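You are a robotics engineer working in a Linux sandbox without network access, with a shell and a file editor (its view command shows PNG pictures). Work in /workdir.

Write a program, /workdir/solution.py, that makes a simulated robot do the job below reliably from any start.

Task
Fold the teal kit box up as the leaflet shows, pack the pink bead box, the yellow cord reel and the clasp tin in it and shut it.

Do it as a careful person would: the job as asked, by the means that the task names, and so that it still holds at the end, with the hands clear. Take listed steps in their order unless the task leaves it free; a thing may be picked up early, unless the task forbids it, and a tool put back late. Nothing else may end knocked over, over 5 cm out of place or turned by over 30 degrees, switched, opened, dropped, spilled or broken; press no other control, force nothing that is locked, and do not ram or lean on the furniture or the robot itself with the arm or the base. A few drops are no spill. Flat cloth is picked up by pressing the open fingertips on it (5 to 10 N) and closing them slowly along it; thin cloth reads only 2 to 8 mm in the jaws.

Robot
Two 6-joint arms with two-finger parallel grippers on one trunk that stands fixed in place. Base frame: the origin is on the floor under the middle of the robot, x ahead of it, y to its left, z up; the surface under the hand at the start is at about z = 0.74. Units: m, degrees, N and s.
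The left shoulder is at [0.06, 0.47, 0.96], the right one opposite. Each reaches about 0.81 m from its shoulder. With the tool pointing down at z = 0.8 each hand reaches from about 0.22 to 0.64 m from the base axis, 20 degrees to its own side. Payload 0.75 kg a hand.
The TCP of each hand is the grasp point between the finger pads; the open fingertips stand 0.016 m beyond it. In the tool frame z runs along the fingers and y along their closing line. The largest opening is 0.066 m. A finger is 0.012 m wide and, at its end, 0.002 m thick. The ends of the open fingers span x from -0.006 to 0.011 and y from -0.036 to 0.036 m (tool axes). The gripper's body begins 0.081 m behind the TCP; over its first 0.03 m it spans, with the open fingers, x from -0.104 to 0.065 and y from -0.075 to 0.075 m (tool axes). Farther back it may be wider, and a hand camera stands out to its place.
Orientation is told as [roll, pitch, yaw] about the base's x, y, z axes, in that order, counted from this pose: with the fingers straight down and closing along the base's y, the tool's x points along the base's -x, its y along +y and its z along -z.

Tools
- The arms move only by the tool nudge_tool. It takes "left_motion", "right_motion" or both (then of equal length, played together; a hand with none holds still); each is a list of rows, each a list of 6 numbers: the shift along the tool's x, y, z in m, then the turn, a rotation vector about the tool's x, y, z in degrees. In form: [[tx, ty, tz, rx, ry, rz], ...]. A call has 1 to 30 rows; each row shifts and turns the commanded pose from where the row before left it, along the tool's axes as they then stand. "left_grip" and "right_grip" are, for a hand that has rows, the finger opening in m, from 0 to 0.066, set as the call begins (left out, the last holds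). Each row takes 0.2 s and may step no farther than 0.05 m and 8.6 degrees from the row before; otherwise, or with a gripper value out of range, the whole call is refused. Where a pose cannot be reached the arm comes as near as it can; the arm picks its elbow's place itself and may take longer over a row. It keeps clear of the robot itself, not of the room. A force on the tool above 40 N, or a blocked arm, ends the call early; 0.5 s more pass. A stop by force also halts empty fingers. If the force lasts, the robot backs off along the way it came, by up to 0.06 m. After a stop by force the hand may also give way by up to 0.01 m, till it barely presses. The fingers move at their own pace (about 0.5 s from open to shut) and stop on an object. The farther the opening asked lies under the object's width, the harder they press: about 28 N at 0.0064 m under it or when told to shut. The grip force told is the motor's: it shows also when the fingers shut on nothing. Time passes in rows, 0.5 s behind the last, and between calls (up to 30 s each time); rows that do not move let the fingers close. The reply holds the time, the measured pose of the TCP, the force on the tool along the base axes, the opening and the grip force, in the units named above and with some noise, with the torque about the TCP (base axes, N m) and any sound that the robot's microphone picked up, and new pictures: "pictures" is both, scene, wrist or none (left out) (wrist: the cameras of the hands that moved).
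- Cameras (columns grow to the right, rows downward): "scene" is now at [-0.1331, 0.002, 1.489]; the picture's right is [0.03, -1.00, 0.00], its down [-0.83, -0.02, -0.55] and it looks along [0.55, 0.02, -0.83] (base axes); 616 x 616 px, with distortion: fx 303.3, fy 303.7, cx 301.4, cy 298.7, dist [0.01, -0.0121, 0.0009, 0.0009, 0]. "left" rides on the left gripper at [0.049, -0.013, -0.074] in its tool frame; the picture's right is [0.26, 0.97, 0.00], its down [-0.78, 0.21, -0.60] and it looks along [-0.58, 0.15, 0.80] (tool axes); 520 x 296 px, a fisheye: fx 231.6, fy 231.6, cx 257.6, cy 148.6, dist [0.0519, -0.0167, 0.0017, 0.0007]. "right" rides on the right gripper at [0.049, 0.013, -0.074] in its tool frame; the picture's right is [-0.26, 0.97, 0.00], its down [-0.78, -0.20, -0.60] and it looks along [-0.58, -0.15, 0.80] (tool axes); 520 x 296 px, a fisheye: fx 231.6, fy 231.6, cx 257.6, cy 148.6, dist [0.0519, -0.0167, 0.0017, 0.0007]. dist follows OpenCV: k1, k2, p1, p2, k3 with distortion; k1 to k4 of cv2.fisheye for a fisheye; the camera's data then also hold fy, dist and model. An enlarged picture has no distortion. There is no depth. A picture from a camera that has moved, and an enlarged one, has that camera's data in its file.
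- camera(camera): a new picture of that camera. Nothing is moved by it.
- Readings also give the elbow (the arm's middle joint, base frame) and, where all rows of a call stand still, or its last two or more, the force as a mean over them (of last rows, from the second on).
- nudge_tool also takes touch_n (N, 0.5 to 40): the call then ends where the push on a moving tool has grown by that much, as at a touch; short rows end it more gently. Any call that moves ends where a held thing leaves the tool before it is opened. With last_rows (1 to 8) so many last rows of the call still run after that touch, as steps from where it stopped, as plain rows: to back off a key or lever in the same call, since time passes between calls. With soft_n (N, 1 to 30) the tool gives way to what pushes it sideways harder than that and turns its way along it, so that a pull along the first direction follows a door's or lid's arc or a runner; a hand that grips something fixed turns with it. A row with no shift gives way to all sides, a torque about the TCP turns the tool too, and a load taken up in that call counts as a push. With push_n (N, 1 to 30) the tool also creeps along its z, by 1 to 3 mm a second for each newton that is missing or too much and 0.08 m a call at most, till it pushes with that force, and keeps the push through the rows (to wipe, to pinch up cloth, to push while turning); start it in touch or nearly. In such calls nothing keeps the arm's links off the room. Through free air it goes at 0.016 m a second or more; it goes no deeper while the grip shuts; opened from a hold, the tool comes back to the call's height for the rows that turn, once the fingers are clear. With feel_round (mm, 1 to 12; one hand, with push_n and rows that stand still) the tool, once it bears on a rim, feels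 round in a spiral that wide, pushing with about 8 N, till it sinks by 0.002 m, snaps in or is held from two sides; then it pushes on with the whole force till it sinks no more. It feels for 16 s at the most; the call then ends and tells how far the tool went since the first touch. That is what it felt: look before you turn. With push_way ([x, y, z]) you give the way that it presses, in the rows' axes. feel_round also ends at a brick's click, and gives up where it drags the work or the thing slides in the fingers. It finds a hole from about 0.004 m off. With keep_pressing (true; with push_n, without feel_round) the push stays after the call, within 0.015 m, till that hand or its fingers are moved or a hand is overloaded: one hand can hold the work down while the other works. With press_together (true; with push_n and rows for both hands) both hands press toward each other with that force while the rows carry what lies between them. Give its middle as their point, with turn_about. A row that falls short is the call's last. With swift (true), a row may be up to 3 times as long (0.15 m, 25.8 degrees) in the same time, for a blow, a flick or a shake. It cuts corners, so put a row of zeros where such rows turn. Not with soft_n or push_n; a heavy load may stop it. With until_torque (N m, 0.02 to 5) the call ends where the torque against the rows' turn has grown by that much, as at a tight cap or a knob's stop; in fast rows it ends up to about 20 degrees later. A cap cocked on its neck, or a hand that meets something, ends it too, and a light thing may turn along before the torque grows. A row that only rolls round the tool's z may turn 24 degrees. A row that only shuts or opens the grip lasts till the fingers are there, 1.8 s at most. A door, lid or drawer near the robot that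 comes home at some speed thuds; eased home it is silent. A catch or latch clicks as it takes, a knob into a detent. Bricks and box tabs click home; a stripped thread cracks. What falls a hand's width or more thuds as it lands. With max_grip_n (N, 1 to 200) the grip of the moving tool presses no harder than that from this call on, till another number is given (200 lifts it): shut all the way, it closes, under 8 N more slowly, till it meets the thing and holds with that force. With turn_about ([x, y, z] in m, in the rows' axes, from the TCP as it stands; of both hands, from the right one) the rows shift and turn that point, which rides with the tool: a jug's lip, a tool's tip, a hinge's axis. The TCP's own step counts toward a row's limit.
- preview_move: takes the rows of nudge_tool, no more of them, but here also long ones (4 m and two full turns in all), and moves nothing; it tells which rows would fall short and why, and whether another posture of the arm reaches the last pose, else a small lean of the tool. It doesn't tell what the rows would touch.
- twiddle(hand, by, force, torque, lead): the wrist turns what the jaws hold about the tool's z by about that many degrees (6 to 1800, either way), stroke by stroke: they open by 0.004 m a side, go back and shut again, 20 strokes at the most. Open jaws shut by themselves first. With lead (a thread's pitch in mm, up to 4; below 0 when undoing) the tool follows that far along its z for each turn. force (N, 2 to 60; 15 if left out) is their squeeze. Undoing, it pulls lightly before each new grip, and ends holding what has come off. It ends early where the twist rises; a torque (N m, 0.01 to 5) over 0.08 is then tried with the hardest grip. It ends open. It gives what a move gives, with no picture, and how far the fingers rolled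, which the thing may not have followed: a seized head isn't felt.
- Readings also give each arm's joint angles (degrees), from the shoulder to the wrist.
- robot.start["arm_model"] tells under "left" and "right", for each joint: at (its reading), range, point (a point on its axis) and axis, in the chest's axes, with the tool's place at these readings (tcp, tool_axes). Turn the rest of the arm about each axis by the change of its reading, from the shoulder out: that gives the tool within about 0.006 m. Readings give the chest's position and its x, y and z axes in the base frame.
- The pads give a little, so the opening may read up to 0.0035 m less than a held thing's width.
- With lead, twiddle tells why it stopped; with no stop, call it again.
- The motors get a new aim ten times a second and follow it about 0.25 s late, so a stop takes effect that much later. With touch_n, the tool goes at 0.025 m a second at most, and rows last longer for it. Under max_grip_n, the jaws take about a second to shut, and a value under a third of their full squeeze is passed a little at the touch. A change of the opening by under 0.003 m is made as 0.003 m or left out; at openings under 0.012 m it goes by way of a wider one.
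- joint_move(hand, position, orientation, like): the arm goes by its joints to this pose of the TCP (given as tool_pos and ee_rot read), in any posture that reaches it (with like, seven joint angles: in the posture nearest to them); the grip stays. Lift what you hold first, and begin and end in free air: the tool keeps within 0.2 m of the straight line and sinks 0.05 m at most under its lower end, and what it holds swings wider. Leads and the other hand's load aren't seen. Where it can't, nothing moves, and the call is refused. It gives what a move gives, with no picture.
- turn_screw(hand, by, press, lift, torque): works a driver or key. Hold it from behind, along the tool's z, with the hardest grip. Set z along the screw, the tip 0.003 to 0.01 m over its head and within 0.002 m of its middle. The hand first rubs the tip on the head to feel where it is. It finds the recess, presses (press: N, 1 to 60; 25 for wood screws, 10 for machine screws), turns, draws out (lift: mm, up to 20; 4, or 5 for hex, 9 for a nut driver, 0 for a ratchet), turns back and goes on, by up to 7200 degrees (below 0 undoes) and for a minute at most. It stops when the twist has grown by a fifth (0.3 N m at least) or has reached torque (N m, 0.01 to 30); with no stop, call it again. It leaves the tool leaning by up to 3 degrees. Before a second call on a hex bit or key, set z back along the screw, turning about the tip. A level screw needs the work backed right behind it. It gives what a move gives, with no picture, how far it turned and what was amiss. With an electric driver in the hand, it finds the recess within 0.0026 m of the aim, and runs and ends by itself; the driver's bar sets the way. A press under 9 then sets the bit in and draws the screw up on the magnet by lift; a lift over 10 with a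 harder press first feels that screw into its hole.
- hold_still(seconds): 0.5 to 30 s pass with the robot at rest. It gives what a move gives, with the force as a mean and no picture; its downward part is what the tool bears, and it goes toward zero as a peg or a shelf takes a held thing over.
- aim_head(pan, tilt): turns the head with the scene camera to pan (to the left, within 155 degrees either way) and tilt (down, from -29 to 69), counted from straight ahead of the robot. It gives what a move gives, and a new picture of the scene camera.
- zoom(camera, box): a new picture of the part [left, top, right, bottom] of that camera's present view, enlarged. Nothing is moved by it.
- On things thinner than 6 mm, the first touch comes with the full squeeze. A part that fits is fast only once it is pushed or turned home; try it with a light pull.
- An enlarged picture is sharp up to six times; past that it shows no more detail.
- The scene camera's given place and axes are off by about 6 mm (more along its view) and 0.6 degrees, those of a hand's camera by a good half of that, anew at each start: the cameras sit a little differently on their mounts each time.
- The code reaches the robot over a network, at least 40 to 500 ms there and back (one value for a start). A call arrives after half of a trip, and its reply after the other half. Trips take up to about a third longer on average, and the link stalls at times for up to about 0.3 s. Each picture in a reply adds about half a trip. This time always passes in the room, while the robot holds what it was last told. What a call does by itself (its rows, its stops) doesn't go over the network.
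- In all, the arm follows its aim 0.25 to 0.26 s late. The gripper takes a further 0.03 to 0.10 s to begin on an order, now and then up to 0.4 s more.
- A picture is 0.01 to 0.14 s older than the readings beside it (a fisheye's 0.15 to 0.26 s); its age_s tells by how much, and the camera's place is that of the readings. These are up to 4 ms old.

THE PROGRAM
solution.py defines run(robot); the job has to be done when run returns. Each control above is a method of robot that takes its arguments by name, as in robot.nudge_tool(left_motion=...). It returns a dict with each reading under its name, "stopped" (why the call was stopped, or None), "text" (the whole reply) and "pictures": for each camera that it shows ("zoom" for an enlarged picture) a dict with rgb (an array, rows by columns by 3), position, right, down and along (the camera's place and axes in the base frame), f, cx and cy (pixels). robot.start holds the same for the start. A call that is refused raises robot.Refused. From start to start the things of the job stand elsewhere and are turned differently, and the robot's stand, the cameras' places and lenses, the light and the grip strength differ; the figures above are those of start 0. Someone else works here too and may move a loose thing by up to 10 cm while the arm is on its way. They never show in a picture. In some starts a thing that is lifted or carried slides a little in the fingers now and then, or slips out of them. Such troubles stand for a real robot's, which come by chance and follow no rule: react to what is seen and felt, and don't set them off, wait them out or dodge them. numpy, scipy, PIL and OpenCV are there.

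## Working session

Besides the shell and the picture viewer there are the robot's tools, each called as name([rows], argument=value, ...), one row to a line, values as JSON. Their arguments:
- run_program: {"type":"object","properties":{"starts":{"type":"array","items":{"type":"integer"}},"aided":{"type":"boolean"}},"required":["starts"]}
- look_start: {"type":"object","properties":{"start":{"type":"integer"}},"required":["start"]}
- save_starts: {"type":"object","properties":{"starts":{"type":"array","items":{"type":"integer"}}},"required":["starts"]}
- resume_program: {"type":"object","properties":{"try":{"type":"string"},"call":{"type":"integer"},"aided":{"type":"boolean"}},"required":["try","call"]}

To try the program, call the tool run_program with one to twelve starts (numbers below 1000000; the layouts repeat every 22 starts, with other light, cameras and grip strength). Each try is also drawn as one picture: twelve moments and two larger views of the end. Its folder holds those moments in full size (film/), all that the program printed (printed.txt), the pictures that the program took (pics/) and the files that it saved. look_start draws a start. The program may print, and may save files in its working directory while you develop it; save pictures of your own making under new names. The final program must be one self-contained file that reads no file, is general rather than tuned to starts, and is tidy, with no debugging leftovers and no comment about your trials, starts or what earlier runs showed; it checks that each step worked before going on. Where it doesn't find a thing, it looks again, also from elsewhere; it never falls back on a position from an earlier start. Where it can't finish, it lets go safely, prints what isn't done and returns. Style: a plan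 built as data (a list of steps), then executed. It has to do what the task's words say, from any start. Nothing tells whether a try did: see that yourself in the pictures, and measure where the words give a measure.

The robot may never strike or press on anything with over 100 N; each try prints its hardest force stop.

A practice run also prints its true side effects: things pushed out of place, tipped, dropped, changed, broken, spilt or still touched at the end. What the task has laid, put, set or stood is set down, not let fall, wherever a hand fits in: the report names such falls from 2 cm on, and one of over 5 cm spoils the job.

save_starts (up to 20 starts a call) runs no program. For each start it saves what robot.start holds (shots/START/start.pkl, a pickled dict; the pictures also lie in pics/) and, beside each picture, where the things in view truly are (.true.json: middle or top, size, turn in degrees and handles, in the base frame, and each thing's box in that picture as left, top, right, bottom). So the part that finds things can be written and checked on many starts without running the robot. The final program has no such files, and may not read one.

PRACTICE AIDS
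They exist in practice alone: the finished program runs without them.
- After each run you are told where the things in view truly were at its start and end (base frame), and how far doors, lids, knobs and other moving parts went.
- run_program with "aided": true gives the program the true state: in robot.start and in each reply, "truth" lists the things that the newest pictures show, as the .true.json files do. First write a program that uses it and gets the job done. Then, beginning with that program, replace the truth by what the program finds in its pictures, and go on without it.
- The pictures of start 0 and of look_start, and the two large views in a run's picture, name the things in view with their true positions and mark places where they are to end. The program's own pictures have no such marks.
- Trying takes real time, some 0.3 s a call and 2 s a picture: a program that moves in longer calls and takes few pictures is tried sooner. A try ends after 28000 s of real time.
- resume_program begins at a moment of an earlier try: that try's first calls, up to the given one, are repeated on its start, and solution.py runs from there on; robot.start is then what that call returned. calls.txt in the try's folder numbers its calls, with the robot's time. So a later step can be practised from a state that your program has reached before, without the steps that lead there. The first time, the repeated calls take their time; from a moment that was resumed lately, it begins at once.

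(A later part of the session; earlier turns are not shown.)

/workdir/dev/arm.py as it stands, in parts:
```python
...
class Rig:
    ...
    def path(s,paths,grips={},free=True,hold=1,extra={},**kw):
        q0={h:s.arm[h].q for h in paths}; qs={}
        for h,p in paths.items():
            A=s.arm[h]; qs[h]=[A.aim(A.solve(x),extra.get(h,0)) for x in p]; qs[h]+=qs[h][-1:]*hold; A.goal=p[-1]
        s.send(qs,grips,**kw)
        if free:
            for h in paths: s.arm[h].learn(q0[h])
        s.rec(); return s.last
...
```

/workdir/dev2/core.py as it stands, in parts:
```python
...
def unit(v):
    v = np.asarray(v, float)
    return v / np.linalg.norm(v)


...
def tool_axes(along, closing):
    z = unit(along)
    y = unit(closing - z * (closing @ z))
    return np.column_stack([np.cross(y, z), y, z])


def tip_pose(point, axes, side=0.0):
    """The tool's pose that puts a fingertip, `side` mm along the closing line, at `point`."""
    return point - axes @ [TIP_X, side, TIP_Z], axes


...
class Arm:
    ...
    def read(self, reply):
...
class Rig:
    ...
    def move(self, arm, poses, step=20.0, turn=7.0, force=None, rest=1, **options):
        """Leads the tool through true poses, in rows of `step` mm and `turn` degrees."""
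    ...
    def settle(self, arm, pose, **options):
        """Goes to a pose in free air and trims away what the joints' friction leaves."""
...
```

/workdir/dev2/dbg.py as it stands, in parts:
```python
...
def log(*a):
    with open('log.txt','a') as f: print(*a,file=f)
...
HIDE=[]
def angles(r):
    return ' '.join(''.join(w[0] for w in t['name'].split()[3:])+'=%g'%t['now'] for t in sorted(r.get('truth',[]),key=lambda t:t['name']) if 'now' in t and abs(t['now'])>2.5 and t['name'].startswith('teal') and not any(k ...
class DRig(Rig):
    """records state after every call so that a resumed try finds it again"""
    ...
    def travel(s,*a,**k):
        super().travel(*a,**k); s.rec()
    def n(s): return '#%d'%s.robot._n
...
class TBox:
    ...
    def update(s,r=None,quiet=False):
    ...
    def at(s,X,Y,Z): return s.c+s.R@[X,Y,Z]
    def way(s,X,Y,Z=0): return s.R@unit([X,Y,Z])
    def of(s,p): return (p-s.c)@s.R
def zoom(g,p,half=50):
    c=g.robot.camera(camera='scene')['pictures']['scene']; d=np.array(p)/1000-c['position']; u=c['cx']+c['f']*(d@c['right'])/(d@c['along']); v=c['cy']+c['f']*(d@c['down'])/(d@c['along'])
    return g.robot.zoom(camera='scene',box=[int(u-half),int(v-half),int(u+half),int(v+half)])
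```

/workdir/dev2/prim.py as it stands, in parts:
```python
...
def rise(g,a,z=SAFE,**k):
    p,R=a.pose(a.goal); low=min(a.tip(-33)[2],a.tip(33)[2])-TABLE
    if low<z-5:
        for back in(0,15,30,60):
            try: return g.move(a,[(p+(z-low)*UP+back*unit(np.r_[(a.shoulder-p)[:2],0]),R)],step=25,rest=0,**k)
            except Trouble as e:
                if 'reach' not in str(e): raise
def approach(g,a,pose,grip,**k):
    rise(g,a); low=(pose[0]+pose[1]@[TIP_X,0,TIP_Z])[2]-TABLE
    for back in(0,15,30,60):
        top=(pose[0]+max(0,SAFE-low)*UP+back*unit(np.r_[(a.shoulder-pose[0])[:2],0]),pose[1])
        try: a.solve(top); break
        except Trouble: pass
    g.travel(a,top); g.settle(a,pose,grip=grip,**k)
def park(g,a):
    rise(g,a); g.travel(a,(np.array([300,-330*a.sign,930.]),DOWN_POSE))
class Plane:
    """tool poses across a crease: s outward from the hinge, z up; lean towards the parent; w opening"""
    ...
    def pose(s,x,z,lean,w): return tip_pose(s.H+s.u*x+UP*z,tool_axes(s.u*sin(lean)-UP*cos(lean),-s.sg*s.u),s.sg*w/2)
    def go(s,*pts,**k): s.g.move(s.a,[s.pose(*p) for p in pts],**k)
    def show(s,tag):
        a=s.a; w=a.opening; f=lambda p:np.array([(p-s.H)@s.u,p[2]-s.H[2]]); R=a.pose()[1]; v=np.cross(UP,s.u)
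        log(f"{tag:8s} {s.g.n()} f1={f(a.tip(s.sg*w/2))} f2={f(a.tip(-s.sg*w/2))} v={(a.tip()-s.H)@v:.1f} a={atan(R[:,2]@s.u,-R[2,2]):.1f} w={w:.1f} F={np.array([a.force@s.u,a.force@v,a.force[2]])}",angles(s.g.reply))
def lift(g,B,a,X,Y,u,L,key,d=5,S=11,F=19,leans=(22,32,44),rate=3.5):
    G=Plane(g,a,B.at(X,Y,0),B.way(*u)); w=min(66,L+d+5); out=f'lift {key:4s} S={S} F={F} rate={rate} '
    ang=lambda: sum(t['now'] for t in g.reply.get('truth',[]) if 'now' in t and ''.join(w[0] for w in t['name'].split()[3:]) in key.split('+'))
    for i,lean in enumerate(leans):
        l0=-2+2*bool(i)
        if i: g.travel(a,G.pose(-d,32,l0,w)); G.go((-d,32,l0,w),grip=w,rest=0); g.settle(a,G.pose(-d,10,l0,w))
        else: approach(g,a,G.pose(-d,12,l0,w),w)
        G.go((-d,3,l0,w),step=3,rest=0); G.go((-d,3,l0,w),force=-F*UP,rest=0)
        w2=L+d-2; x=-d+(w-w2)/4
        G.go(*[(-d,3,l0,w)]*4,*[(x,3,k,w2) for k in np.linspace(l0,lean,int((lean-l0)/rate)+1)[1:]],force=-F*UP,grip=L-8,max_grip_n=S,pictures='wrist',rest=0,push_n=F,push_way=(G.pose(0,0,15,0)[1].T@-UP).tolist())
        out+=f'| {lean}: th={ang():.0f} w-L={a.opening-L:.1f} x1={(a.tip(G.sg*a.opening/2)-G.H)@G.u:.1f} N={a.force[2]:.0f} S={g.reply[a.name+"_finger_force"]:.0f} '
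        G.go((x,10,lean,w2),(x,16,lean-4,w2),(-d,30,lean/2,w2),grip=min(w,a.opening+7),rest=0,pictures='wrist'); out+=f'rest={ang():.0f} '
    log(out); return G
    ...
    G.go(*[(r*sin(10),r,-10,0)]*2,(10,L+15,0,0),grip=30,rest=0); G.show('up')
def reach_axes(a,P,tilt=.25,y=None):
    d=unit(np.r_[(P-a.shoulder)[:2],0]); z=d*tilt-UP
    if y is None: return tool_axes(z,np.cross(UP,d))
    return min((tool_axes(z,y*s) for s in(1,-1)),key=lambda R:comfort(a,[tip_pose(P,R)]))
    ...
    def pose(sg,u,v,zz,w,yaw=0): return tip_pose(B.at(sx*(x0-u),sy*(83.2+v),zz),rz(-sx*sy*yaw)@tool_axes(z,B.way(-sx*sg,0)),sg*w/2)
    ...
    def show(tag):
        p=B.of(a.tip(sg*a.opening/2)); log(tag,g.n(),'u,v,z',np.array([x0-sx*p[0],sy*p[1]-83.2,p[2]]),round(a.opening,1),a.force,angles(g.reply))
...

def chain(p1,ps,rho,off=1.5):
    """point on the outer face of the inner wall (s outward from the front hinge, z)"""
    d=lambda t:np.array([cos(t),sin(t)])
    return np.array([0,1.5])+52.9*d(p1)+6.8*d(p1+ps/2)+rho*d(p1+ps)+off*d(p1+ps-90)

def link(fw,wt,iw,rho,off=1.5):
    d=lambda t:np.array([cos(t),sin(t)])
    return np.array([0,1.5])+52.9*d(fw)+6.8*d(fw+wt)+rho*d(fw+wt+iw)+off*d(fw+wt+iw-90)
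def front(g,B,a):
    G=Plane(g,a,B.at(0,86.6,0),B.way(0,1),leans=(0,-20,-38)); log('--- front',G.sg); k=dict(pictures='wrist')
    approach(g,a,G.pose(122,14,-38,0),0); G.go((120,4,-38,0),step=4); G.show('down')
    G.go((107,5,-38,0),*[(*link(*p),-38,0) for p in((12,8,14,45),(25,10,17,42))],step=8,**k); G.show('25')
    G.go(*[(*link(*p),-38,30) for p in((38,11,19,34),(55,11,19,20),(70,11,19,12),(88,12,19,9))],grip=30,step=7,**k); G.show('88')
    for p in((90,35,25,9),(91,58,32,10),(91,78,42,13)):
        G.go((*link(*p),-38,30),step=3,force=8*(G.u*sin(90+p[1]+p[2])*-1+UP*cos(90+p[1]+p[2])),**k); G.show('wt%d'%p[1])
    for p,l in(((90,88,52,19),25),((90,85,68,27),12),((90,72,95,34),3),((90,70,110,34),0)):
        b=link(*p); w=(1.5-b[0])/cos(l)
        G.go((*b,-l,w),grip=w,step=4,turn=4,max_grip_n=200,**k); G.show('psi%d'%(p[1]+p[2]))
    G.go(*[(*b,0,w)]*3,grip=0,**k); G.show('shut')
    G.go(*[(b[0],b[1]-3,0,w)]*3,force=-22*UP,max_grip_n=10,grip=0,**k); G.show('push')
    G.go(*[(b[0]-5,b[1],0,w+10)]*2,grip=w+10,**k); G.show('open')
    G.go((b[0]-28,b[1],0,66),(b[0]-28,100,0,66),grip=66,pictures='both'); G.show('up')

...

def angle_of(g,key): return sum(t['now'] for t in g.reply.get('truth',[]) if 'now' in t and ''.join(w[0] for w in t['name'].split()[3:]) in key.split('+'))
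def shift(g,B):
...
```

```bash
cd /workdir; dev/l 043 | tail -22 | cut -c1-230; echo; dev/l 044 | cut -c1-230
```

```text
box #51 [384.3  87.6] 0.6 6 iw=12.5 lbe=87.7 lfe=88 ls=80.9 rfe=86.5 rs=82.8 wt=4.6
--- ear -1 -1
t95 #55 u,v,z [70.4 12.4 12.8] 29.9 [-1.2 -4.6  2.1] iw=12.5 lbe=87.7 lfe=88 rbe=97.6 rfe=86.5 rs=83.9 wt=4.6
t120 #57 u,v,z [ 35.4 -12.7  37.3] 54.0 [-2.  -4.6  0.7] iw=12.5 lbe=87.7 lfe=88 ls=80.9 rbe=115.7 rfe=86.5 rs=71.8 wt=4.7
w15 #60 u,v,z [ 14.  -33.9  37. ] 14.6 [-2.4 -4.6  1.8] iw=12.5 lbe=87.7 lfe=88 ls=80.8 rbe=164.5 rfe=86.5 rs=84.8 wt=4.7
up #64 u,v,z [44.9  9.4 98. ] 54.2 [ 0.2 -1.3 -2.2] iw=12.5 lbe=87.7 lfe=88 ls=80.8 rbe=87.5 rfe=86.5 rs=81.9 wt=4.7
box #65 [383.8  88. ] 0.7 5 iw=12.5 lbe=87.7 lfe=88 ls=80.8 rbe=87.5 rfe=86.5 rs=81.9 wt=4.7
hold #72 [2.3 1.9 2.8] [ 3.   6.1 17.5] [ 53.   52.7  68.6  20.9  40.7 124.9]
box #73 [383.9  91. ] 0.7 6 lbe=87.7 lfe=88 ls=80.8 rbe=87.4 rfe=86.4 rs=81.9
--- front -1
down     #76 f1=[119.2   3.5] f2=[119.2   3.5] v=0.7 a=-38.1 w=0.0 F=[0.5 1.3 2.6] iw=12.5 lbe=87.6 lfe=88 ls=80.8 rbe=87.4 rfe=86.4 rs=81.9 wt=4.7
60       #77 f1=[82.6 56.6] f2=[82.6 56.6] v=2.8 a=-37.7 w=0.0 F=[ 1.7  1.  -3. ] fw=19.3 iw=25.4 lbe=87.6 lfe=88 ls=80.8 rbe=87.4 rfe=86.4 rs=81.9 wt=14
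90       #78 f1=[-40.8  64.5] f2=[ 2.4 30.2] v=0.3 a=-38.4 w=55.1 F=[0.8 2.4 6. ] fw=90.9 iw=50.9 lbe=87.6 lfe=94 ls=80.8 rbe=87.4 rfe=93.6 rs=81.7 wt=29.4
psi115   #79 f1=[-36.1  51. ] f2=[ 2.7 32.4] v=-1.1 a=-25.6 w=43.0 F=[4.1 2.4 9.4] fw=91.2 iw=76.5 lbe=87.6 lfe=95.3 ls=81.1 rbe=87.4 rfe=96.8 rs=81.7 wt=26.5
    > stopped in row 3 (left hand): the held thing left the tool; the commanded pose is now the measured one
psi140   #81 f1=[-33.1  43.1] f2=[-0.6 36.7] v=-5.1 a=-11.2 w=33.2 F=[1.3 2.1 3.2] fw=90.4 iw=97.7 lbe=87.6 lfe=91.7 ls=82.9 rbe=87.4 rfe=91.7 rs=83 wt=23.5
psi162   #82 f1=[-27.8  39.6] f2=[-4.  38.9] v=-4.9 a=-1.7 w=23.8 F=[2.4 4.7 9.9] fw=89.2 iw=110.3 lbe=87.4 lfe=89.5 ls=84.2 rbe=87.2 rfe=89.5 rs=84.2 wt=26.3
psi180   #83 f1=[-23.9  38.6] f2=[-4.6 37.9] v=-5.3 a=-1.8 w=19.4 F=[-1.6  1.3 19.3] fw=89.5 iw=116.2 lbe=87.4 lfe=89.5 ls=85.1 rbe=87.2 rfe=89.5 rs=85.1 wt=28.3
shut     #84 f1=[-19.6  37.7] f2=[-4.7 37.2] v=-5.7 a=-1.7 w=14.9 F=[ 0.5  3.  13. ] fw=90.1 iw=123.2 lbe=87.4 lfe=89.7 ls=86.4 rbe=87.2 rfe=89.7 rs=86.4 wt=32.2
open     #85 f1=[-29.   37.4] f2=[ 5.  36.5] v=-5.5 a=-1.6 w=34.0 F=[-0.3 -0.3  2.2] fw=87.9 iw=112.6 lbe=87.4 lfe=89.4 ls=86.3 rbe=87.2 rfe=89.4 rs=86.3 wt=23.4
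up       #86 f1=[-37.  107.1] f2=[ 28.9 106.2] v=-3.8 a=-0.8 w=65.9 F=[-0.8  0.2 -2.8] fw=51.4 iw=71.6 lbe=87.3 lfe=87.7 ls=81.3 rbe=87.1 rfe=86.6 rs=83.2 wt=15.4
box #89 [385.2  90.3] -0.0 6 fw=51.4 iw=71.6 lbe=87.3 lfe=87.7 ls=81.3 rbe=87.1 rfe=86.6 rs=83.2 wt=15.4

resumed /workdir/runs/043_start8/st.pkl
box #2 [383.9  91. ] 0.7 6 lbe=87.7 lfe=88 ls=80.8 rbe=87.4 rfe=86.4 rs=81.9
--- front -1
down     #5 f1=[119.6   3.6] f2=[119.6   3.6] v=0.5 a=-37.8 w=0.0 F=[0.7 2.3 2.1] iw=12.5 lfe=88 ls=80.8 rfe=86.4 rs=81.9 wt=4.7
25       #6 f1=[82.5 55.8] f2=[82.5 55.8] v=2.6 a=-37.5 w=0.0 F=[ 2.1  0.6 -4.1] fw=18.6 iw=26 lfe=88 ls=80.8 rfe=86.4 rs=81.9 wt=14.4
88       #7 f1=[ 0.8 70.3] f2=[24.6 51.7] v=0.1 a=-38.1 w=30.2 F=[7.3 4.5 6.6] fw=46.3 iw=34.6 lfe=88 ls=80.8 rfe=86.4 rs=81.9 wt=63.7
wt35     #8 f1=[-9.2 69.2] f2=[14.2 51. ] v=-0.1 a=-37.9 w=29.6 F=[ 9.8  5.3 15.2] fw=53.6 iw=22.8 lfe=100.1 ls=81.6 rfe=97.9 rs=82.4 wt=86.5
wt58     #9 f1=[-13.4  68.6] f2=[ 9.2 50.7] v=-0.5 a=-38.4 w=28.8 F=[12.4  9.5 24.2] fw=57.8 iw=15.6 lfe=108.6 ls=86.4 rfe=105.7 rs=87 wt=95.9
    > stopped in row 5 (left hand): the force on the tool passed its limit at 40 N (the readings are from after the stop); the commanded pose is now the measured one
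FAIL [('run', 167), ('run', 6), ('front', 102), ('go', 30), ('move', 239)] Trouble('stopped in row 5 (left hand): the force on the tool passed its limit at 40 N (the readings are from after the stop); the commanded pose is no
```

```bash
cd /workdir
python3 - <<'E'
import re
s=open('dev2/prim.py').read()
a=s.index('def lift('); b=s.index('def reach_axes'); s=s[:a]+s[b:]
a=s.index('def chain('); b=s.index('def link('); s=s[:a]+s[b:]
a=s.index('def front('); b=s.index('def angle_of')
new='''def front1(g,B,a):
    G=Plane(g,a,B.at(0,86.6,0),B.way(0,1),leans=(0,-20,-38)); log('--- front1',G.sg); k=dict(pictures='wrist')
    approach(g,a,G.pose(122,14,-38,0),0); G.go((120,4,-38,0),step=4); G.show('down')
    P=[(*link(*p),-38,0) for p in((12,8,14,45),(22,13,24,43),(36,18,32,43),(50,21,38,43),(64,24,42,43),(77,26,45,43),(89,27,47,43))]
    G.go((107,5,-38,0),*P,step=9,**k); G.show('89')
    G.go(*[(*link(*p),-38,0) for p in((76,22,40,43),(62,16,31,43),(48,10,23,43),(36,4,14,43))],step=12,**k); G.show('back')
    return G
def front2(g,B,a):
    G=Plane(g,a,B.at(0,86.6,0),B.way(0,1),leans=(0,-20,-38)); log('--- front2',G.sg); k=dict(pictures='wrist')
    fw,wt,iw=[B.ang[n] for n in('fw','wt','iw')]
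    g.settle(a,G.pose(*link(fw,wt,iw,11,22),-38,30),grip=30)
    G.go(*[(*link(*p),-38,30) for p in((fw,wt,iw,11),(60,13,24,11),(75,16,26,11),(91,22,28,11))],step=7,**k); G.show('91')
    for p in((91,45,30,11),(91,70,33,12),(91,88,38,14)):
        psi=sum(p[:3]); G.go((*link(*p),-38,30),step=3,force=8*(G.u*cos(psi+90)+UP*sin(psi+90)),**k); G.show('wt%d'%p[1])
    for p,l in(((90,88,52,20),25),((90,85,68,27),12),((90,72,95,34),3),((90,70,110,34),0)):
        b=link(*p); w=(1.5-b[0])/cos(l)
        G.go((*b,-l,w),grip=w,step=4,turn=4,max_grip_n=200,**k); G.show('psi%d'%(p[1]+p[2]))
    G.go(*[(*b,0,w)]*3,grip=0,**k); G.show('shut')
    G.go(*[(b[0],b[1]-3,0,w)]*3,force=-22*UP,max_grip_n=10,grip=0,**k); G.show('push')
    G.go(*[(b[0]-5,b[1],0,w+10)]*2,grip=w+10,**k); G.show('open')
    G.go((b[0]-28,b[1],0,66),(b[0]-28,100,0,66),grip=66,pictures='both'); G.show('up')

'''
s=s[:a]+new+s[b:]
open('dev2/prim.py','w').write(s)
E
cat > solution.py <<'E'
import sys; sys.path.insert(0,'/workdir/dev2')
from prim import *
@guard
def run(robot):
    g=DRig(robot); B=TBox(g); a=g.L; HIDE.append('back ear')
    front1(g,B,g.L); B.ang.update(fw=angle_of(g,'fw'),wt=angle_of(g,'wt'),iw=angle_of(g,'iw')); B.update(); front2(g,B,g.L); park(g,g.L); B.update(); zoom(g,B.at(0,40,30),60)
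E
```

```text
(no output)
```

resume_program(try="043_start8", call=385, aided=true)

```text
start 8: the program ran to its end; ended at 746 s after 14 calls; force stops 1, the hardest at 46 N; side effects: kb box is still touched; kb box inner is still touched; picture: runs/045_start8/film.png
truly, at the start (base frame, m): teal kit box middle [0.446, 0.062, 0.741], turned 180.0 degrees; pink bead box middle [0.488, 0.357, 0.75], turned -105.0 degrees; teal kit box inside top [0.446, 0.06, 0.743], turned 180.0 degrees; yellow cord reel middle [0.666, 0.228, 0.75], turned 134.0 degrees; clasp tin middle [0.611, -0.292, 0.749], turned 34.0 degrees; teal kit box right lid wing middle [0.344, -0.163, 0.741], turned to 0.0 degrees (shut 90.0, open 0.0); teal kit box right back ear middle [0.333, -0.051, 0.741], turned to 0.0 degrees (shut 90.0, open 0.0); teal kit box lid middle [0.446, -0.16, 0.741], turned to 0.0 degrees (shut 90.0, open 0.0); teal kit box back wall middle [0.446, -0.052, 0.741], turned to -0.0 degrees (shut 90.0, open 0.0); teal kit box right front ear middle [0.333, 0.174, 0.741], turned to -0.0 degrees (shut 90.0, open 0.0); teal kit box wall top middle [0.446, 0.205, 0.741], turned to -0.0 degrees (shut 90.0, open 0.0); teal kit box inner wall middle [0.446, 0.234, 0.741], turned to -0.0 degrees (shut 90.0, open 0.0); teal kit box front wall middle [0.446, 0.175, 0.741], turned to -0.0 degrees (shut 90.0, open 0.0); teal kit box lid flap middle [0.446, -0.263, 0.741], turned to 0.0 degrees (shut 90.0, open 0.0); teal kit box right side middle [0.333, 0.062, 0.741], turned to -0.0 degrees (shut 90.0, open 0.0); teal kit box left lid wing middle [0.549, -0.163, 0.741], turned to 0.0 degrees (shut 90.0, open 0.0)
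truly, at the end (base frame, m): teal kit box middle [0.386, 0.088, 0.741], turned 180.0 degrees; pink bead box middle [0.488, 0.357, 0.75], turned -105.0 degrees; teal kit box inside top [0.386, 0.086, 0.743], turned 180.0 degrees; yellow cord reel middle [0.666, 0.228, 0.75], turned 134.0 degrees; clasp tin middle [0.611, -0.292, 0.749], turned 34.0 degrees; teal kit box wall top middle [0.387, 0.168, 0.796], turned to 52.0 degrees (shut 90.0, open 0.0); teal kit box inner wall middle [0.387, 0.14, 0.802], turned to 26.2 degrees (shut 90.0, open 0.0); teal kit box front wall middle [0.387, 0.173, 0.768], turned to 93.2 degrees (shut 90.0, open 0.0); teal kit box back wall middle [0.385, -0.025, 0.742], turned to 0.1 degrees (shut 90.0, open 0.0); teal kit box left back ear middle [0.447, 0.003, 0.772], turned to 87.6 degrees (shut 90.0, open 0.0); teal kit box right back ear middle [0.324, 0.004, 0.772], turned to 87.4 degrees (shut 90.0, open 0.0); teal kit box left front ear middle [0.451, 0.159, 0.772], turned to 112.5 degrees (shut 90.0, open 0.0); teal kit box right front ear middle [0.323, 0.16, 0.772], turned to 113.2 degrees (shut 90.0, open 0.0); teal kit box left side middle [0.477, 0.087, 0.768], turned to 81.1 degrees (shut 90.0, open 0.0); teal kit box right side middle [0.296, 0.088, 0.768], turned to 81.1 degrees (shut 90.0, open 0.0); teal kit box lid middle [0.385, -0.133, 0.742], turned to -0.1 degrees (shut 90.0, open 0.0)
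truly, parts that move: teal kit box right lid wing turns from 90 (shut) to 0 (open) degrees: 0 at the start, 0 to 0 on the way, 0 at the end; teal kit box right back ear turns from 90 (shut) to 0 (open) degrees: 0 at the start, 0 to 87.4 on the way, 87.4 at the end; teal kit box lid turns from 90 (shut) to 0 (open) degrees: 0 at the start, -0.1 to 0 on the way, -0.1 at the end; teal kit box back wall turns from 90 (shut) to 0 (open) degrees: -0 at the start, -0 to 0.1 on the way, 0.1 at the end; teal kit box right front ear turns from 90 (shut) to 0 (open) degrees: -0 at the start, -0 to 118.3 on the way, 113.2 at the end; teal kit box wall top turns from 90 (shut) to 0 (open) degrees: -0 at the start, -0 to 52.1 on the way, 52 at the end; teal kit box inner wall turns from 90 (shut) to 0 (open) degrees: -0 at the start, -0 to 33.5 on the way, 26.2 at the end; teal kit box front wall turns from 90 (shut) to 0 (open) degrees: -0 at the start, -0 to 93.6 on the way, 93.2 at the end
```

```bash
cd /workdir; dev/l | cut -c1-230
```

```text
resumed /workdir/runs/044_start8/st.pkl
box #2 [383.9  91. ] 0.7 6 lbe=87.7 lfe=88 ls=80.8 rbe=87.4 rfe=86.4 rs=81.9
--- front1 -1
down     #5 f1=[119.    4.3] f2=[119.    4.3] v=-0.3 a=-38.1 w=0.0 F=[0.6 1.5 2. ] iw=12.5 lfe=88 ls=80.8 rfe=86.4 rs=81.9 wt=4.7
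89       #6 f1=[-40.5  75.1] f2=[-40.5  75.1] v=-0.8 a=-37.9 w=0.0 F=[5.7 2.  2.2] fw=93.5 iw=33.5 lfe=113.5 ls=80.4 rfe=118.3 rs=81.1 wt=27.6
back     #7 f1=[75.  70.8] f2=[75.  70.8] v=0.2 a=-37.9 w=0.0 F=[-0.5 -0.5  0.8] fw=47.2 iw=15.5 lfe=88.1 ls=80.3 rfe=86.6 rs=81 wt=11
box #8 [383.8  90.3] 0.6 6 fw=47.2 iw=15.5 lfe=88.1 ls=80.3 rfe=86.6 rs=81 wt=11
--- front2 -1
91       #11 f1=[-8.1 67.3] f2=[15.3 49.2] v=-0.8 a=-37.7 w=29.5 F=[4.5 3.6 1.8] fw=92.2 iw=17.6 lfe=102 ls=80.2 rfe=103 rs=80.8 wt=15.6
wt45     #12 f1=[-14.3  63.9] f2=[ 9.9 45.4] v=-0.8 a=-37.5 w=30.5 F=[4.5 3.3 9.4] fw=93.6 iw=26.8 lfe=112.7 ls=79.9 rfe=114.8 rs=80.4 wt=26.2
wt70     #13 f1=[-17.3  58.8] f2=[ 7.5 39.6] v=-1.0 a=-37.7 w=31.4 F=[ 2.2  2.3 13.7] fw=93 iw=29.8 lfe=107.9 ls=79.9 rfe=108.1 rs=80.3 wt=46.9
wt88     #14 f1=[-18.2  57.8] f2=[ 6.7 38.3] v=-1.7 a=-38.1 w=31.6 F=[ 7.9 11.1 22.7] fw=93.3 iw=29.7 lfe=109.1 ls=80.5 rfe=110.3 rs=80.3 wt=49
    > stopped in row 5 (left hand): the force on the tool passed its limit at 46 N (the readings are from after the stop); the commanded pose is now the measured one
FAIL [('run', 135), ('run', 6), ('front2', 84), ('go', 30), ('move', 239)] Trouble('stopped in row 5 (left hand): the force on the tool passed its limit at 46 N (the readings are from after the stop); the commanded pose is no
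```

```bash
cd /workdir
python3 - <<'E'
s=open('dev2/prim.py').read()
a=s.index('def front1('); b=s.index('def angle_of')
new='''def front1(g,B,a):
    G=Plane(g,a,B.at(0,86.6,0),B.way(0,1),leans=(0,-20,-38)); log('--- front1',G.sg); k=dict(pictures='wrist')
    approach(g,a,G.pose(122,14,-38,30),30); G.go((122,23,-38,30),step=4); G.show('down')
def front1(g,B,a):
    G=Plane(g,a,B.at(0,86.6,0),B.way(0,1),leans=(0,-20,-38)); log('--- front1',G.sg); k=dict(pictures='wrist')
    approach(g,a,G.pose(122,14,-38,0),0); G.go((120,4,-38,0),step=4); G.show('down')
    G.go((107,5,-38,0),*[(*link(*p),-38,0) for p in((12,8,14,45),(22,13,24,42))],step=8,rest=0,**k); G.show('22')
    G.go(*[(*link(*p),-38,30) for p in((30,16,28,42),(42,22,34,42),(50,34,36,42),(50,55,36,42))],grip=30,step=8,**k); G.show('50')
    off=np.array([-30*cos(38),30*sin(38)])
    for p in((50,78,22,12),(50,100,15,12)):
        f=link(*p); G.go((*(f+off),-38,30),step=3,force=-12*unit(G.u*f[0]+UP*f[1]),**k); G.show('wt%d'%p[1])
    G.go(*[(*(link(*p,12,o)+off),-38,30) for p,o in(((48,70,18),1.5),((38,55,12),3),((26,46,10),15))],step=6,**k); G.show('back')
def front2(g,B,a):
    G=Plane(g,a,B.at(0,86.6,0),B.way(0,1),leans=(0,-20,-38)); log('--- front2',G.sg); k=dict(pictures='wrist')
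    fw,wt,iw=[B.ang[n] for n in('fw','wt','iw')]
    g.travel(a,G.pose(*link(fw,wt,iw,36,25),-38,30))
    G.go(*[(*link(*p,36),-38,56) for p in((fw,wt,iw),(fw,wt,iw),(48,60,18),(65,68,24))],grip=56,step=8,**k); G.show('65')
    for p,l in(((78,74,30,36),25),((83,78,44,36),12),((85,80,60,36),4),((88,78,80,36),0),((90,70,110,36),0)):
        b=link(*p); w=(1.5+32*cos(p[0])+4*(p[0]<80)-b[0])/cos(l)
        G.go((*b,-l,w),grip=w,step=4,turn=4,max_grip_n=200,**k); G.show('psi%d'%sum(p[:3]))
    G.go(*[(*b,0,w)]*3,grip=0,**k); G.show('shut')
    G.go(*[(b[0],b[1]-3,0,w)]*3,force=-20*UP,grip=0,**k); G.show('push')
    G.go(*[(b[0]-5,b[1],0,w+10)]*2,grip=w+10,**k); G.show('open')
    G.go((b[0]-28,b[1],0,66),(b[0]-28,100,0,66),grip=66,pictures='both'); G.show('up')

'''
new=new[new.index('def front1',10):]
s=s[:a]+new+s[b:]
open('dev2/prim.py','w').write(s)
E
```

```text
(no output)
```

resume_program(try="043_start8", call=385, aided=true)

```text
start 8: the program ran to its end; ended at 754 s after 19 calls; force stops 1, the hardest at 45 N; side effects: kb box front is still touched; kb box inner is still touched; picture: runs/046_start8/film.png
truly, at the start (base frame, m): teal kit box middle [0.446, 0.062, 0.741], turned 180.0 degrees; pink bead box middle [0.488, 0.357, 0.75], turned -105.0 degrees; teal kit box inside top [0.446, 0.06, 0.743], turned 180.0 degrees; yellow cord reel middle [0.666, 0.228, 0.75], turned 134.0 degrees; clasp tin middle [0.611, -0.292, 0.749], turned 34.0 degrees; teal kit box right lid wing middle [0.344, -0.163, 0.741], turned to 0.0 degrees (shut 90.0, open 0.0); teal kit box right back ear middle [0.333, -0.051, 0.741], turned to 0.0 degrees (shut 90.0, open 0.0); teal kit box lid middle [0.446, -0.16, 0.741], turned to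 0.0 degrees (shut 90.0, open 0.0); teal kit box back wall middle [0.446, -0.052, 0.741], turned to -0.0 degrees (shut 90.0, open 0.0); teal kit box right front ear middle [0.333, 0.174, 0.741], turned to -0.0 degrees (shut 90.0, open 0.0); teal kit box wall top middle [0.446, 0.205, 0.741], turned to -0.0 degrees (shut 90.0, open 0.0); teal kit box inner wall middle [0.446, 0.234, 0.741], turned to -0.0 degrees (shut 90.0, open 0.0); teal kit box front wall middle [0.446, 0.175, 0.741], turned to -0.0 degrees (shut 90.0, open 0.0); teal kit box lid flap middle [0.446, -0.263, 0.741], turned to 0.0 degrees (shut 90.0, open 0.0); teal kit box right side middle [0.333, 0.062, 0.741], turned to -0.0 degrees (shut 90.0, open 0.0); teal kit box left lid wing middle [0.549, -0.163, 0.741], turned to 0.0 degrees (shut 90.0, open 0.0)
truly, at the end (base frame, m): teal kit box middle [0.384, 0.09, 0.741], turned -180.0 degrees; pink bead box middle [0.488, 0.357, 0.75], turned -105.0 degrees; teal kit box inside top [0.384, 0.088, 0.743], turned -180.0 degrees; yellow cord reel middle [0.666, 0.228, 0.75], turned 134.0 degrees; clasp tin middle [0.611, -0.292, 0.749], turned 34.0 degrees; teal kit box wall top middle [0.383, 0.165, 0.791], turned to 128.4 degrees (shut 90.0, open 0.0); teal kit box front wall middle [0.383, 0.172, 0.768], turned to 100.0 degrees (shut 90.0, open 0.0); teal kit box inner wall middle [0.384, 0.148, 0.767], turned to 7.7 degrees (shut 90.0, open 0.0); teal kit box back wall middle [0.385, -0.023, 0.742], turned to 0.1 degrees (shut 90.0, open 0.0); teal kit box left back ear middle [0.457, 0.006, 0.778], turned to 87.6 degrees (shut 90.0, open 0.0); teal kit box right back ear middle [0.313, 0.005, 0.778], turned to 87.4 degrees (shut 90.0, open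 0.0); teal kit box left front ear middle [0.478, 0.145, 0.767], turned to 170.2 degrees (shut 90.0, open 0.0); teal kit box right front ear middle [0.29, 0.143, 0.767], turned to 170.4 degrees (shut 90.0, open 0.0); teal kit box left side middle [0.483, 0.091, 0.765], turned to 62.7 degrees (shut 90.0, open 0.0); teal kit box right side middle [0.286, 0.089, 0.765], turned to 63.8 degrees (shut 90.0, open 0.0); teal kit box lid middle [0.386, -0.131, 0.742], turned to -0.1 degrees (shut 90.0, open 0.0)
truly, parts that move: teal kit box right lid wing turns from 90 (shut) to 0 (open) degrees: 0 at the start, 0 to 0 on the way, 0 at the end; teal kit box right back ear turns from 90 (shut) to 0 (open) degrees: 0 at the start, 0 to 87.4 on the way, 87.4 at the end; teal kit box lid turns from 90 (shut) to 0 (open) degrees: 0 at the start, -0.1 to 0 on the way, -0.1 at the end; teal kit box back wall turns from 90 (shut) to 0 (open) degrees: -0 at the start, -0 to 0.1 on the way, 0.1 at the end; teal kit box right front ear turns from 90 (shut) to 0 (open) degrees: -0 at the start, -0 to 172 on the way, 170.4 at the end; teal kit box wall top turns from 90 (shut) to 0 (open) degrees: -0 at the start, -0 to 128.4 on the way, 128.4 at the end; teal kit box inner wall turns from 90 (shut) to 0 (open) degrees: -0 at the start, -0 to 30.3 on the way, 7.7 at the end; teal kit box front wall turns from 90 (shut) to 0 (open) degrees: -0 at the start, -0 to 110.3 on the way, 100 at the end
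```

```bash
cd /workdir; dev/l | cut -c1-230
```

```text
resumed /workdir/runs/045_start8/st.pkl
box #2 [383.9  91. ] 0.7 6 lbe=87.7 lfe=88 ls=80.8 rbe=87.4 rfe=86.4 rs=81.9
--- front1 -1
down     #5 f1=[119.5   3.4] f2=[119.5   3.4] v=0.3 a=-37.9 w=0.0 F=[0.7 2.  2. ] iw=12.5 lfe=88 ls=80.8 rfe=86.4 rs=81.9 wt=4.7
22       #6 f1=[79.8 56.7] f2=[79.8 56.7] v=2.3 a=-37.7 w=0.0 F=[ 2.5  0.9 -3.8] fw=18.1 iw=28.6 lfe=88 ls=80.8 rfe=86.4 rs=81.9 wt=15.9
50       #7 f1=[ 0.6 77.6] f2=[24.2 58.9] v=-0.7 a=-38.3 w=30.1 F=[3.1 2.6 4. ] fw=79.9 iw=23.8 lfe=88 ls=80.8 rfe=87.6 rs=81.8 wt=14.2
wt78     #8 f1=[-3.5 68.8] f2=[20.4 50.5] v=4.0 a=-37.4 w=30.1 F=[2.5 0.5 4.3] fw=88 iw=21.6 lfe=89.2 ls=80.8 rfe=89.2 rs=81.8 wt=12.7
wt100    #9 f1=[-6.5 66. ] f2=[17.6 47.5] v=3.9 a=-37.7 w=30.4 F=[3.3 1.5 7.8] fw=91.2 iw=21 lfe=95.2 ls=80.7 rfe=95.9 rs=81.7 wt=14.1
back     #10 f1=[42.1 59.2] f2=[65.8 40.8] v=-0.3 a=-37.9 w=30.0 F=[-0.  -0.9  0.6] fw=52.5 iw=15.8 lfe=88.1 ls=80.7 rfe=86.6 rs=81.6 wt=7.9
box #11 [383.8  90.3] 0.6 6 fw=52.3 iw=15.8 lfe=88.1 ls=80.7 rfe=86.6 rs=81.6 wt=7.9
--- front2 -1
65       #13 f1=[-12.8  69.6] f2=[31.1 35.3] v=-0.2 a=-38.0 w=55.7 F=[4.1 3.9 3.1] fw=92.7 iw=23.7 lfe=106.2 ls=80.5 rfe=107.8 rs=81.3 wt=16.1
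psi182   #14 f1=[-28.9  59. ] f2=[14. 39.] v=-0.8 a=-25.0 w=47.3 F=[6.8 3.8 6.4] fw=104.1 iw=30.3 lfe=148 ls=70.2 rfe=150.8 rs=70.8 wt=31.1
psi205   #15 f1=[-34.8  48.6] f2=[ 3.7 39.9] v=-1.2 a=-12.8 w=39.4 F=[4.2 4.  8.3] fw=108 iw=26.3 lfe=160.5 ls=65.7 rfe=160.6 rs=65.7 wt=60.5
psi225   #16 f1=[-34.8  40.9] f2=[-1.9 37.8] v=-1.1 a=-5.3 w=33.1 F=[1.1 3.2 9.4] fw=110.3 iw=25.5 lfe=168.1 ls=62 rfe=168.1 rs=62.1 wt=81.2
psi246   #17 f1=[-31.7  36.1] f2=[-7.8 35.4] v=-1.7 a=-1.6 w=23.9 F=[-1.2  3.3 13.2] fw=108 iw=23.5 lfe=172 ls=63.2 rfe=172 rs=63.9 wt=97.9
psi270   #18 f1=[-21.   37.1] f2=[-5.  36.6] v=-1.7 a=-1.6 w=16.0 F=[-2.8  1.8 12.6] fw=100.9 iw=12.4 lfe=170.4 ls=62.7 rfe=170.5 rs=63.1 wt=123.2
shut     #19 f1=[-20.5  37.1] f2=[-4.7 36.6] v=-1.8 a=-1.6 w=15.8 F=[-2.9  2.1 12.6] fw=100.3 iw=12.4 lfe=170.3 ls=62.7 rfe=170.5 rs=63.7 wt=123.8
    > stopped in row 4 (left hand): the force on the tool passed its limit at 45 N (the readings are from after the stop); the commanded pose is now the measured one
FAIL [('run', 135), ('run', 6), ('front2', 86), ('go', 30), ('move', 239)] Trouble('stopped in row 4 (left hand): the force on the tool passed its limit at 45 N (the readings are from after the stop); the commanded pose is no
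```

```bash
cd /workdir; dev/l 036 | cut -c1-200 | tail -30; echo; dev/l 041 | cut -c1-220 | tail -42
```

```text
      lean 24 w=16.3 (15.3) th=144 f1=-35.0 N=25 S=6 [-0.8  0.6]
      lean 40 w=29.8 (29.3) th=138 f1=-43.9 N=10 S=1 [-0.8  0.6]
      lean 40 w=42.2 (42.3) th=118 f1=-44.4 N=11 S=0 [-1.6  0.7]
      lean 4 w=66.0 (66.0) th=82 f1=-44.4 N=14 S=0 [-1.6  0.7]
ls    #98 th0=69 x1=-40 lean 40: th=144 w=16.3 (plan 15.3) f1=-35.0 N=25 S=6 rest=82
box #103 [361.2  91.8] 2.0 5 iw=9.3 lbe=-4.5 lfe=-4.4 ls=82.2 wt=6.9
      lean 16 w=50.2 (52.4) th=104 f1=-49.2 N=16 S=0 [-0.6  0.2]
      lean 30 w=44.6 (47.5) th=119 f1=-49.5 N=19 S=0 [-0.6  0.2]
      lean 40 w=44.2 (47.5) th=123 f1=-49.5 N=17 S=0 [-0.6  0.2]
      lean 40 w=37.8 (39.7) th=131 f1=-49.2 N=20 S=0 [-0.6  0.4]
      lean 37 w=28.6 (26.5) th=143 f1=-47.3 N=21 S=7 [-0.6  0.4]
      lean 23 w=20.4 (19.3) th=147 f1=-45.3 N=30 S=5 [-2.  -0.9]
      lean 40 w=33.8 (33.4) th=141 f1=-53.9 N=11 S=1 [-2.  -0.9]
      lean 40 w=46.2 (46.4) th=123 f1=-54.8 N=12 S=0 [-2.6 -0.9]
      lean 4 w=66.0 (66.0) th=85 f1=-54.7 N=14 S=0 [-2.6 -0.9]
ls    #114 th0=82 x1=-51 lean 40: th=147 w=20.4 (plan 19.3) f1=-45.3 N=30 S=5 rest=85
box #119 [358.6  90.8] 2.8 5 iw=9.3 lbe=-7.4 lfe=-7.2 ls=85.2 wt=7
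    > left hand out of reach, approached as far as the arm can: row 1 (row 1: the arm would meet the robot's body; short by 0.016 m and 2.0 degrees)
FAIL 7,verbose=th>58,**k); B.update()
    ~~~~^^^^^^^^^^^^^^^^^^^^^^^^^^^^^^^^^^^^^^^^^^^^^^^^^^^^^^^^^^^^^^^^^^^^^^^^^^^^^^^^^^^^^^^^^^^^^^^^^^^^^^^^^^^^^^^^^^^^^^^^^^^^^^^^^^^^^^^^^^^^^^^^^^^^^^^^^^^^
  File "/workdir/dev2/prim.py", line 133, in bend
    G.go((x1,3,l0,66),step=3,rest=0); G.go((x1,3,l0,66),force=-F*UP,rest=0)
                                      ~~~~^^^^^^^^^^^^^^^^^^^^^^^^^^^^^^^^^
  File "/workdir/dev2/prim.py", line 30, in go
    def go(s,*pts,**k): s.g.move(s.a,[s.pose(*p) for p in pts],**k)
                        ~~~~~~~~^^^^^^^^^^^^^^^^^^^^^^^^^^^^^^^^^^^
  File "/workdir/dev2/core.py", line 238, in move
    raise Trouble(stop)
core.Trouble: the arm fell short of a pose


      lean 15 w=50.5 (51.0) th=84 f1=-37.7 N=14 S=0 [1.5 1.7]
      lean 28 w=39.5 (43.5) th=106 f1=-37.5 N=23 S=0 [1.5 1.7]
      lean 38 w=34.2 (38.8) th=118 f1=-37.5 N=19 S=0 [1.7 1.5]
      lean 38 w=28.2 (31.2) th=124 f1=-37.4 N=21 S=0 [3.8 1. ]
      lean 38 w=21.4 (23.6) th=136 f1=-36.2 N=20 S=0 [4.6 0.4]
      lean 38 w=16.6 (16.0) th=141 f1=-37.8 N=23 S=12 [ 8.1 -1. ]
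rs    #79 th0=68 x1=-40 lean 38: th=141 w=16.6 (plan 16.0) f1=-37.8 N=23 S=12 23/-8 8/-11 6/-14 5/-15 5/-15 5/-15 -2/-14 rest=79
      box #86 [409.2  82.8] -3.3
      lean 15 w=50.9 (53.8) th=94 f1=-47.9 N=18 S=0 [2.6 2.8]
      lean 28 w=44.6 (48.6) th=110 f1=-47.7 N=20 S=0 [2.7 2.6]
      lean 38 w=44.3 (47.4) th=116 f1=-48.4 N=18 S=0 [3.3 2. ]
      lean 38 w=35.0 (38.3) th=126 f1=-47.5 N=19 S=0 [4.1 2. ]
      lean 38 w=26.3 (29.2) th=140 f1=-46.7 N=21 S=3 [5.3 1.1]
      lean 38 w=21.8 (20.1) th=144 f1=-48.9 N=19 S=8 [10.1 -0.6]
rs    #97 th0=79 x1=-49 lean 38: th=144 w=21.8 (plan 20.1) f1=-48.9 N=19 S=8 19/-10 10/-11 9/-14 9/-15 9/-15 -1/-13 rest=83
      box #103 [408.4  83.6] -3.0
ls    #111 th0=0 x1=-8 lean 23: th=29 w=60.7 (plan 57.6) f1=-11.1 N=14 S=5 14/-2 18/-2 -2/-2 rest=9
      box #114 [406.4  83.6] -2.3
ls    #120 th0=9 x1=-8 lean 42: th=57 w=55.3 (plan 54.3) f1=-10.1 N=14 S=6 14/-1 14/-2 14/-2 -2/-3 rest=27
      box #124 [392.4  86.4] -0.3
ls    #129 th0=27 x1=-13 lean 42: th=82 w=47.9 (plan 47.5) f1=-16.0 N=20 S=6 20/-3 15/-3 7/-2 -2/-2 rest=41
      box #133 [390.2  87.2] 0.0
ls    #142 th0=41 x1=-20 lean 42: th=132 w=14.6 (plan 15.6) f1=-19.6 N=15 S=1 15/-1 14/-1 13/-1 12/-2 15/-2 14/-2 -2/-2 rest=70
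      box #149 [388.4  87.6] 0.3
      lean 15 w=49.2 (51.5) th=91 f1=-46.0 N=18 S=0 [-6.2  2.6]
      lean 28 w=42.0 (44.5) th=109 f1=-45.8 N=18 S=0 [-5.6  2.6]
      lean 38 w=37.7 (40.7) th=120 f1=-45.2 N=25 S=0 [-5.6  2.6]
      lean 38 w=30.4 (32.7) th=128 f1=-43.0 N=17 S=0 [-5.8  2.6]
      lean 38 w=22.8 (24.8) th=138 f1=-40.8 N=16 S=6 [-5.8  2.6]
      lean 38 w=19.2 (16.9) th=142 f1=-39.6 N=17 S=8 [-6.4  2.6]
ls    #162 th0=70 x1=-42 lean 38: th=142 w=19.2 (plan 16.9) f1=-39.6 N=17 S=8 17/-6 9/-8 12/-9 8/-9 9/-9 10/-9 -2/-9 rest=81
      box #169 [385.8  87.8] 0.7
hold #175 [-0.4  1.1  1.8] [ 1.8  2.6 16.3] [ 48.7  45.2  83.5  26.5  36.1 -65.2]
box #176 [386.5  88.9] 0.6 6 iw=12.5 ls=80.8 rbe=-3.2 rfe=-3.1 rs=82
--- ear 1 1
t120 #179 u,v,z [ 36.  -13.5  38.3] 53.9 [-4.   2.3  1.2] iw=12.5 lfe=114 ls=76.9 rbe=-3.2 rs=82 wt=4.6
w15 #182 u,v,z [ 12.1 -35.4  38.6] 13.4 [-2.8  2.8  0.3] iw=12.5 lfe=165.5 ls=85.2 rbe=-3.2 rs=82 wt=4.6
up #186 u,v,z [46.5  9.  99.2] 54.2 [ 0.   0.4 -2.6] iw=12.5 lfe=90.6 ls=81.1 rbe=-3.2 rs=82 wt=4.6
box #187 [386.6  88.8] 0.5 6 iw=12.5 lfe=90.6 ls=81.1 rbe=-3.2 rs=82 wt=4.6
--- ear -1 1
    > stopped in row 13 (left hand): the force on the tool passed its limit at 40 N (the readings are from after the stop); the commanded pose is now the measured one
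FAIL [('run', 157), ('run', 10), ('ear', 77), ('move', 239)] Trouble('stopped in row 13 (left hand): the force on the tool passed its limit at 40 N (the readings are from after the stop); the commanded pose is n
```

```bash
cd /workdir; python3 - <<'E'
s=open('dev2/prim.py').read()
a=s.index('def front1('); b=s.index('def angle_of')
new='''def brace(g,B,a,sx,side,Y=-42,tilt=25,z=36,F=14):
    d=B.way(0,sin(tilt),-cos(tilt)); R=min((tool_axes(d,B.way(s,0)) for s in(1,-1)),key=lambda R:-(R[:,0]@B.way(0,1)))
    x=86.6+z*cos(side)/sin(side); P=lambda x,z:tip_pose(B.at(sx*x,Y,z),R)
    approach(g,a,P(x,z),30,max_grip_n=200); g.move(a,[P(x,z)]*3,grip=0,pictures='wrist'); log('grip',a.opening,a.force,angles(g.reply))
    g.move(a,[P(x,z)],force=-F*UP,rest=0); g.move(a,[P(83.6,z)],step=4,force=-F*UP,pictures='wrist'); log('brace',g.n(),B.of(a.tip()),a.force,a.q,angles(g.reply))
def front1(g,B,a,X=0):
    G=Plane(g,a,B.at(X,86.6,0),B.way(0,1),leans=(0,-20,-38)); log('--- front1',G.sg); k=dict(pictures='wrist')
    approach(g,a,G.pose(122,14,-38,0),0); G.go((120,4,-38,0),step=4); G.show('down')
    P=[(*link(*p),-38,0) for p in((12,8,14,45),(22,13,24,43),(36,16,28,43),(50,19,31,43),(64,21,33,43),(77,23,35,43),(89,25,37,43))]
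    G.go((107,5,-38,0),*P,step=9,**k); G.show('89')
    G.go(*[(*link(*p),-38,0) for p in((76,20,32,43),(62,15,25,43),(48,10,18,43),(36,4,10,43))],step=12,**k); G.show('back')
    return G
def front2(g,B,a,X=0):
    G=Plane(g,a,B.at(X,86.6,0),B.way(0,1),leans=(0,-20,-38)); log('--- front2',G.sg); k=dict(pictures='wrist')
    fw,wt,iw=[B.ang[n] for n in('fw','wt','iw')]
    g.settle(a,G.pose(*link(fw,wt,iw,11,22),-38,30),grip=30)
    G.go(*[(*link(*p),-38,30) for p in((fw,wt,iw,11),(60,13,18,11),(75,15,19,11),(91,22,24,11))],step=7,**k); G.show('91')
    for p in((91,45,28,11),(91,70,30,12),(91,88,34,14)):
        psi=sum(p[:3]); G.go((*link(*p),-38,30),step=3,force=8*(G.u*cos(psi+90)+UP*sin(psi+90)),**k); G.show('wt%d'%p[1])
    for p,l in(((90,88,52,20),25),((90,85,68,27),12),((90,72,95,34),3),((90,70,110,34),0)):
        b=link(*p); w=(1.5-b[0])/cos(l)
        G.go((*b,-l,w),grip=w,step=4,turn=4,max_grip_n=200,**k); G.show('psi%d'%(p[1]+p[2]))
    G.go(*[(*b,0,w)]*3,grip=0,**k); G.show('shut')
    G.go(*[(b[0],b[1]-3,0,w)]*3,force=-18*UP,grip=0,**k); G.show('push')
    G.go(*[(b[0]-5,b[1],0,w+10)]*2,grip=w+10,**k); G.show('open')
    G.go((b[0]-28,b[1],0,66),(b[0]-28,100,0,66),grip=66,pictures='both'); G.show('up')

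'''
s=s[:a]+new+s[b:]
open('dev2/prim.py','w').write(s)
E
cat > solution.py <<'E'
import sys; sys.path.insert(0,'/workdir/dev2')
from prim import *
@guard
def run(robot):
    g=DRig(robot); B=TBox(g); a=g.L; HIDE.append('back ear')
    rise(g,g.R); B.update(); brace(g,B,g.R,-1,B.ang['rs']); B.update()
    front1(g,B,g.L); B.update(); front2(g,B,g.L); park(g,g.L); B.update(); zoom(g,B.at(0,40,30),60)
E
```

```text
(no output)
```

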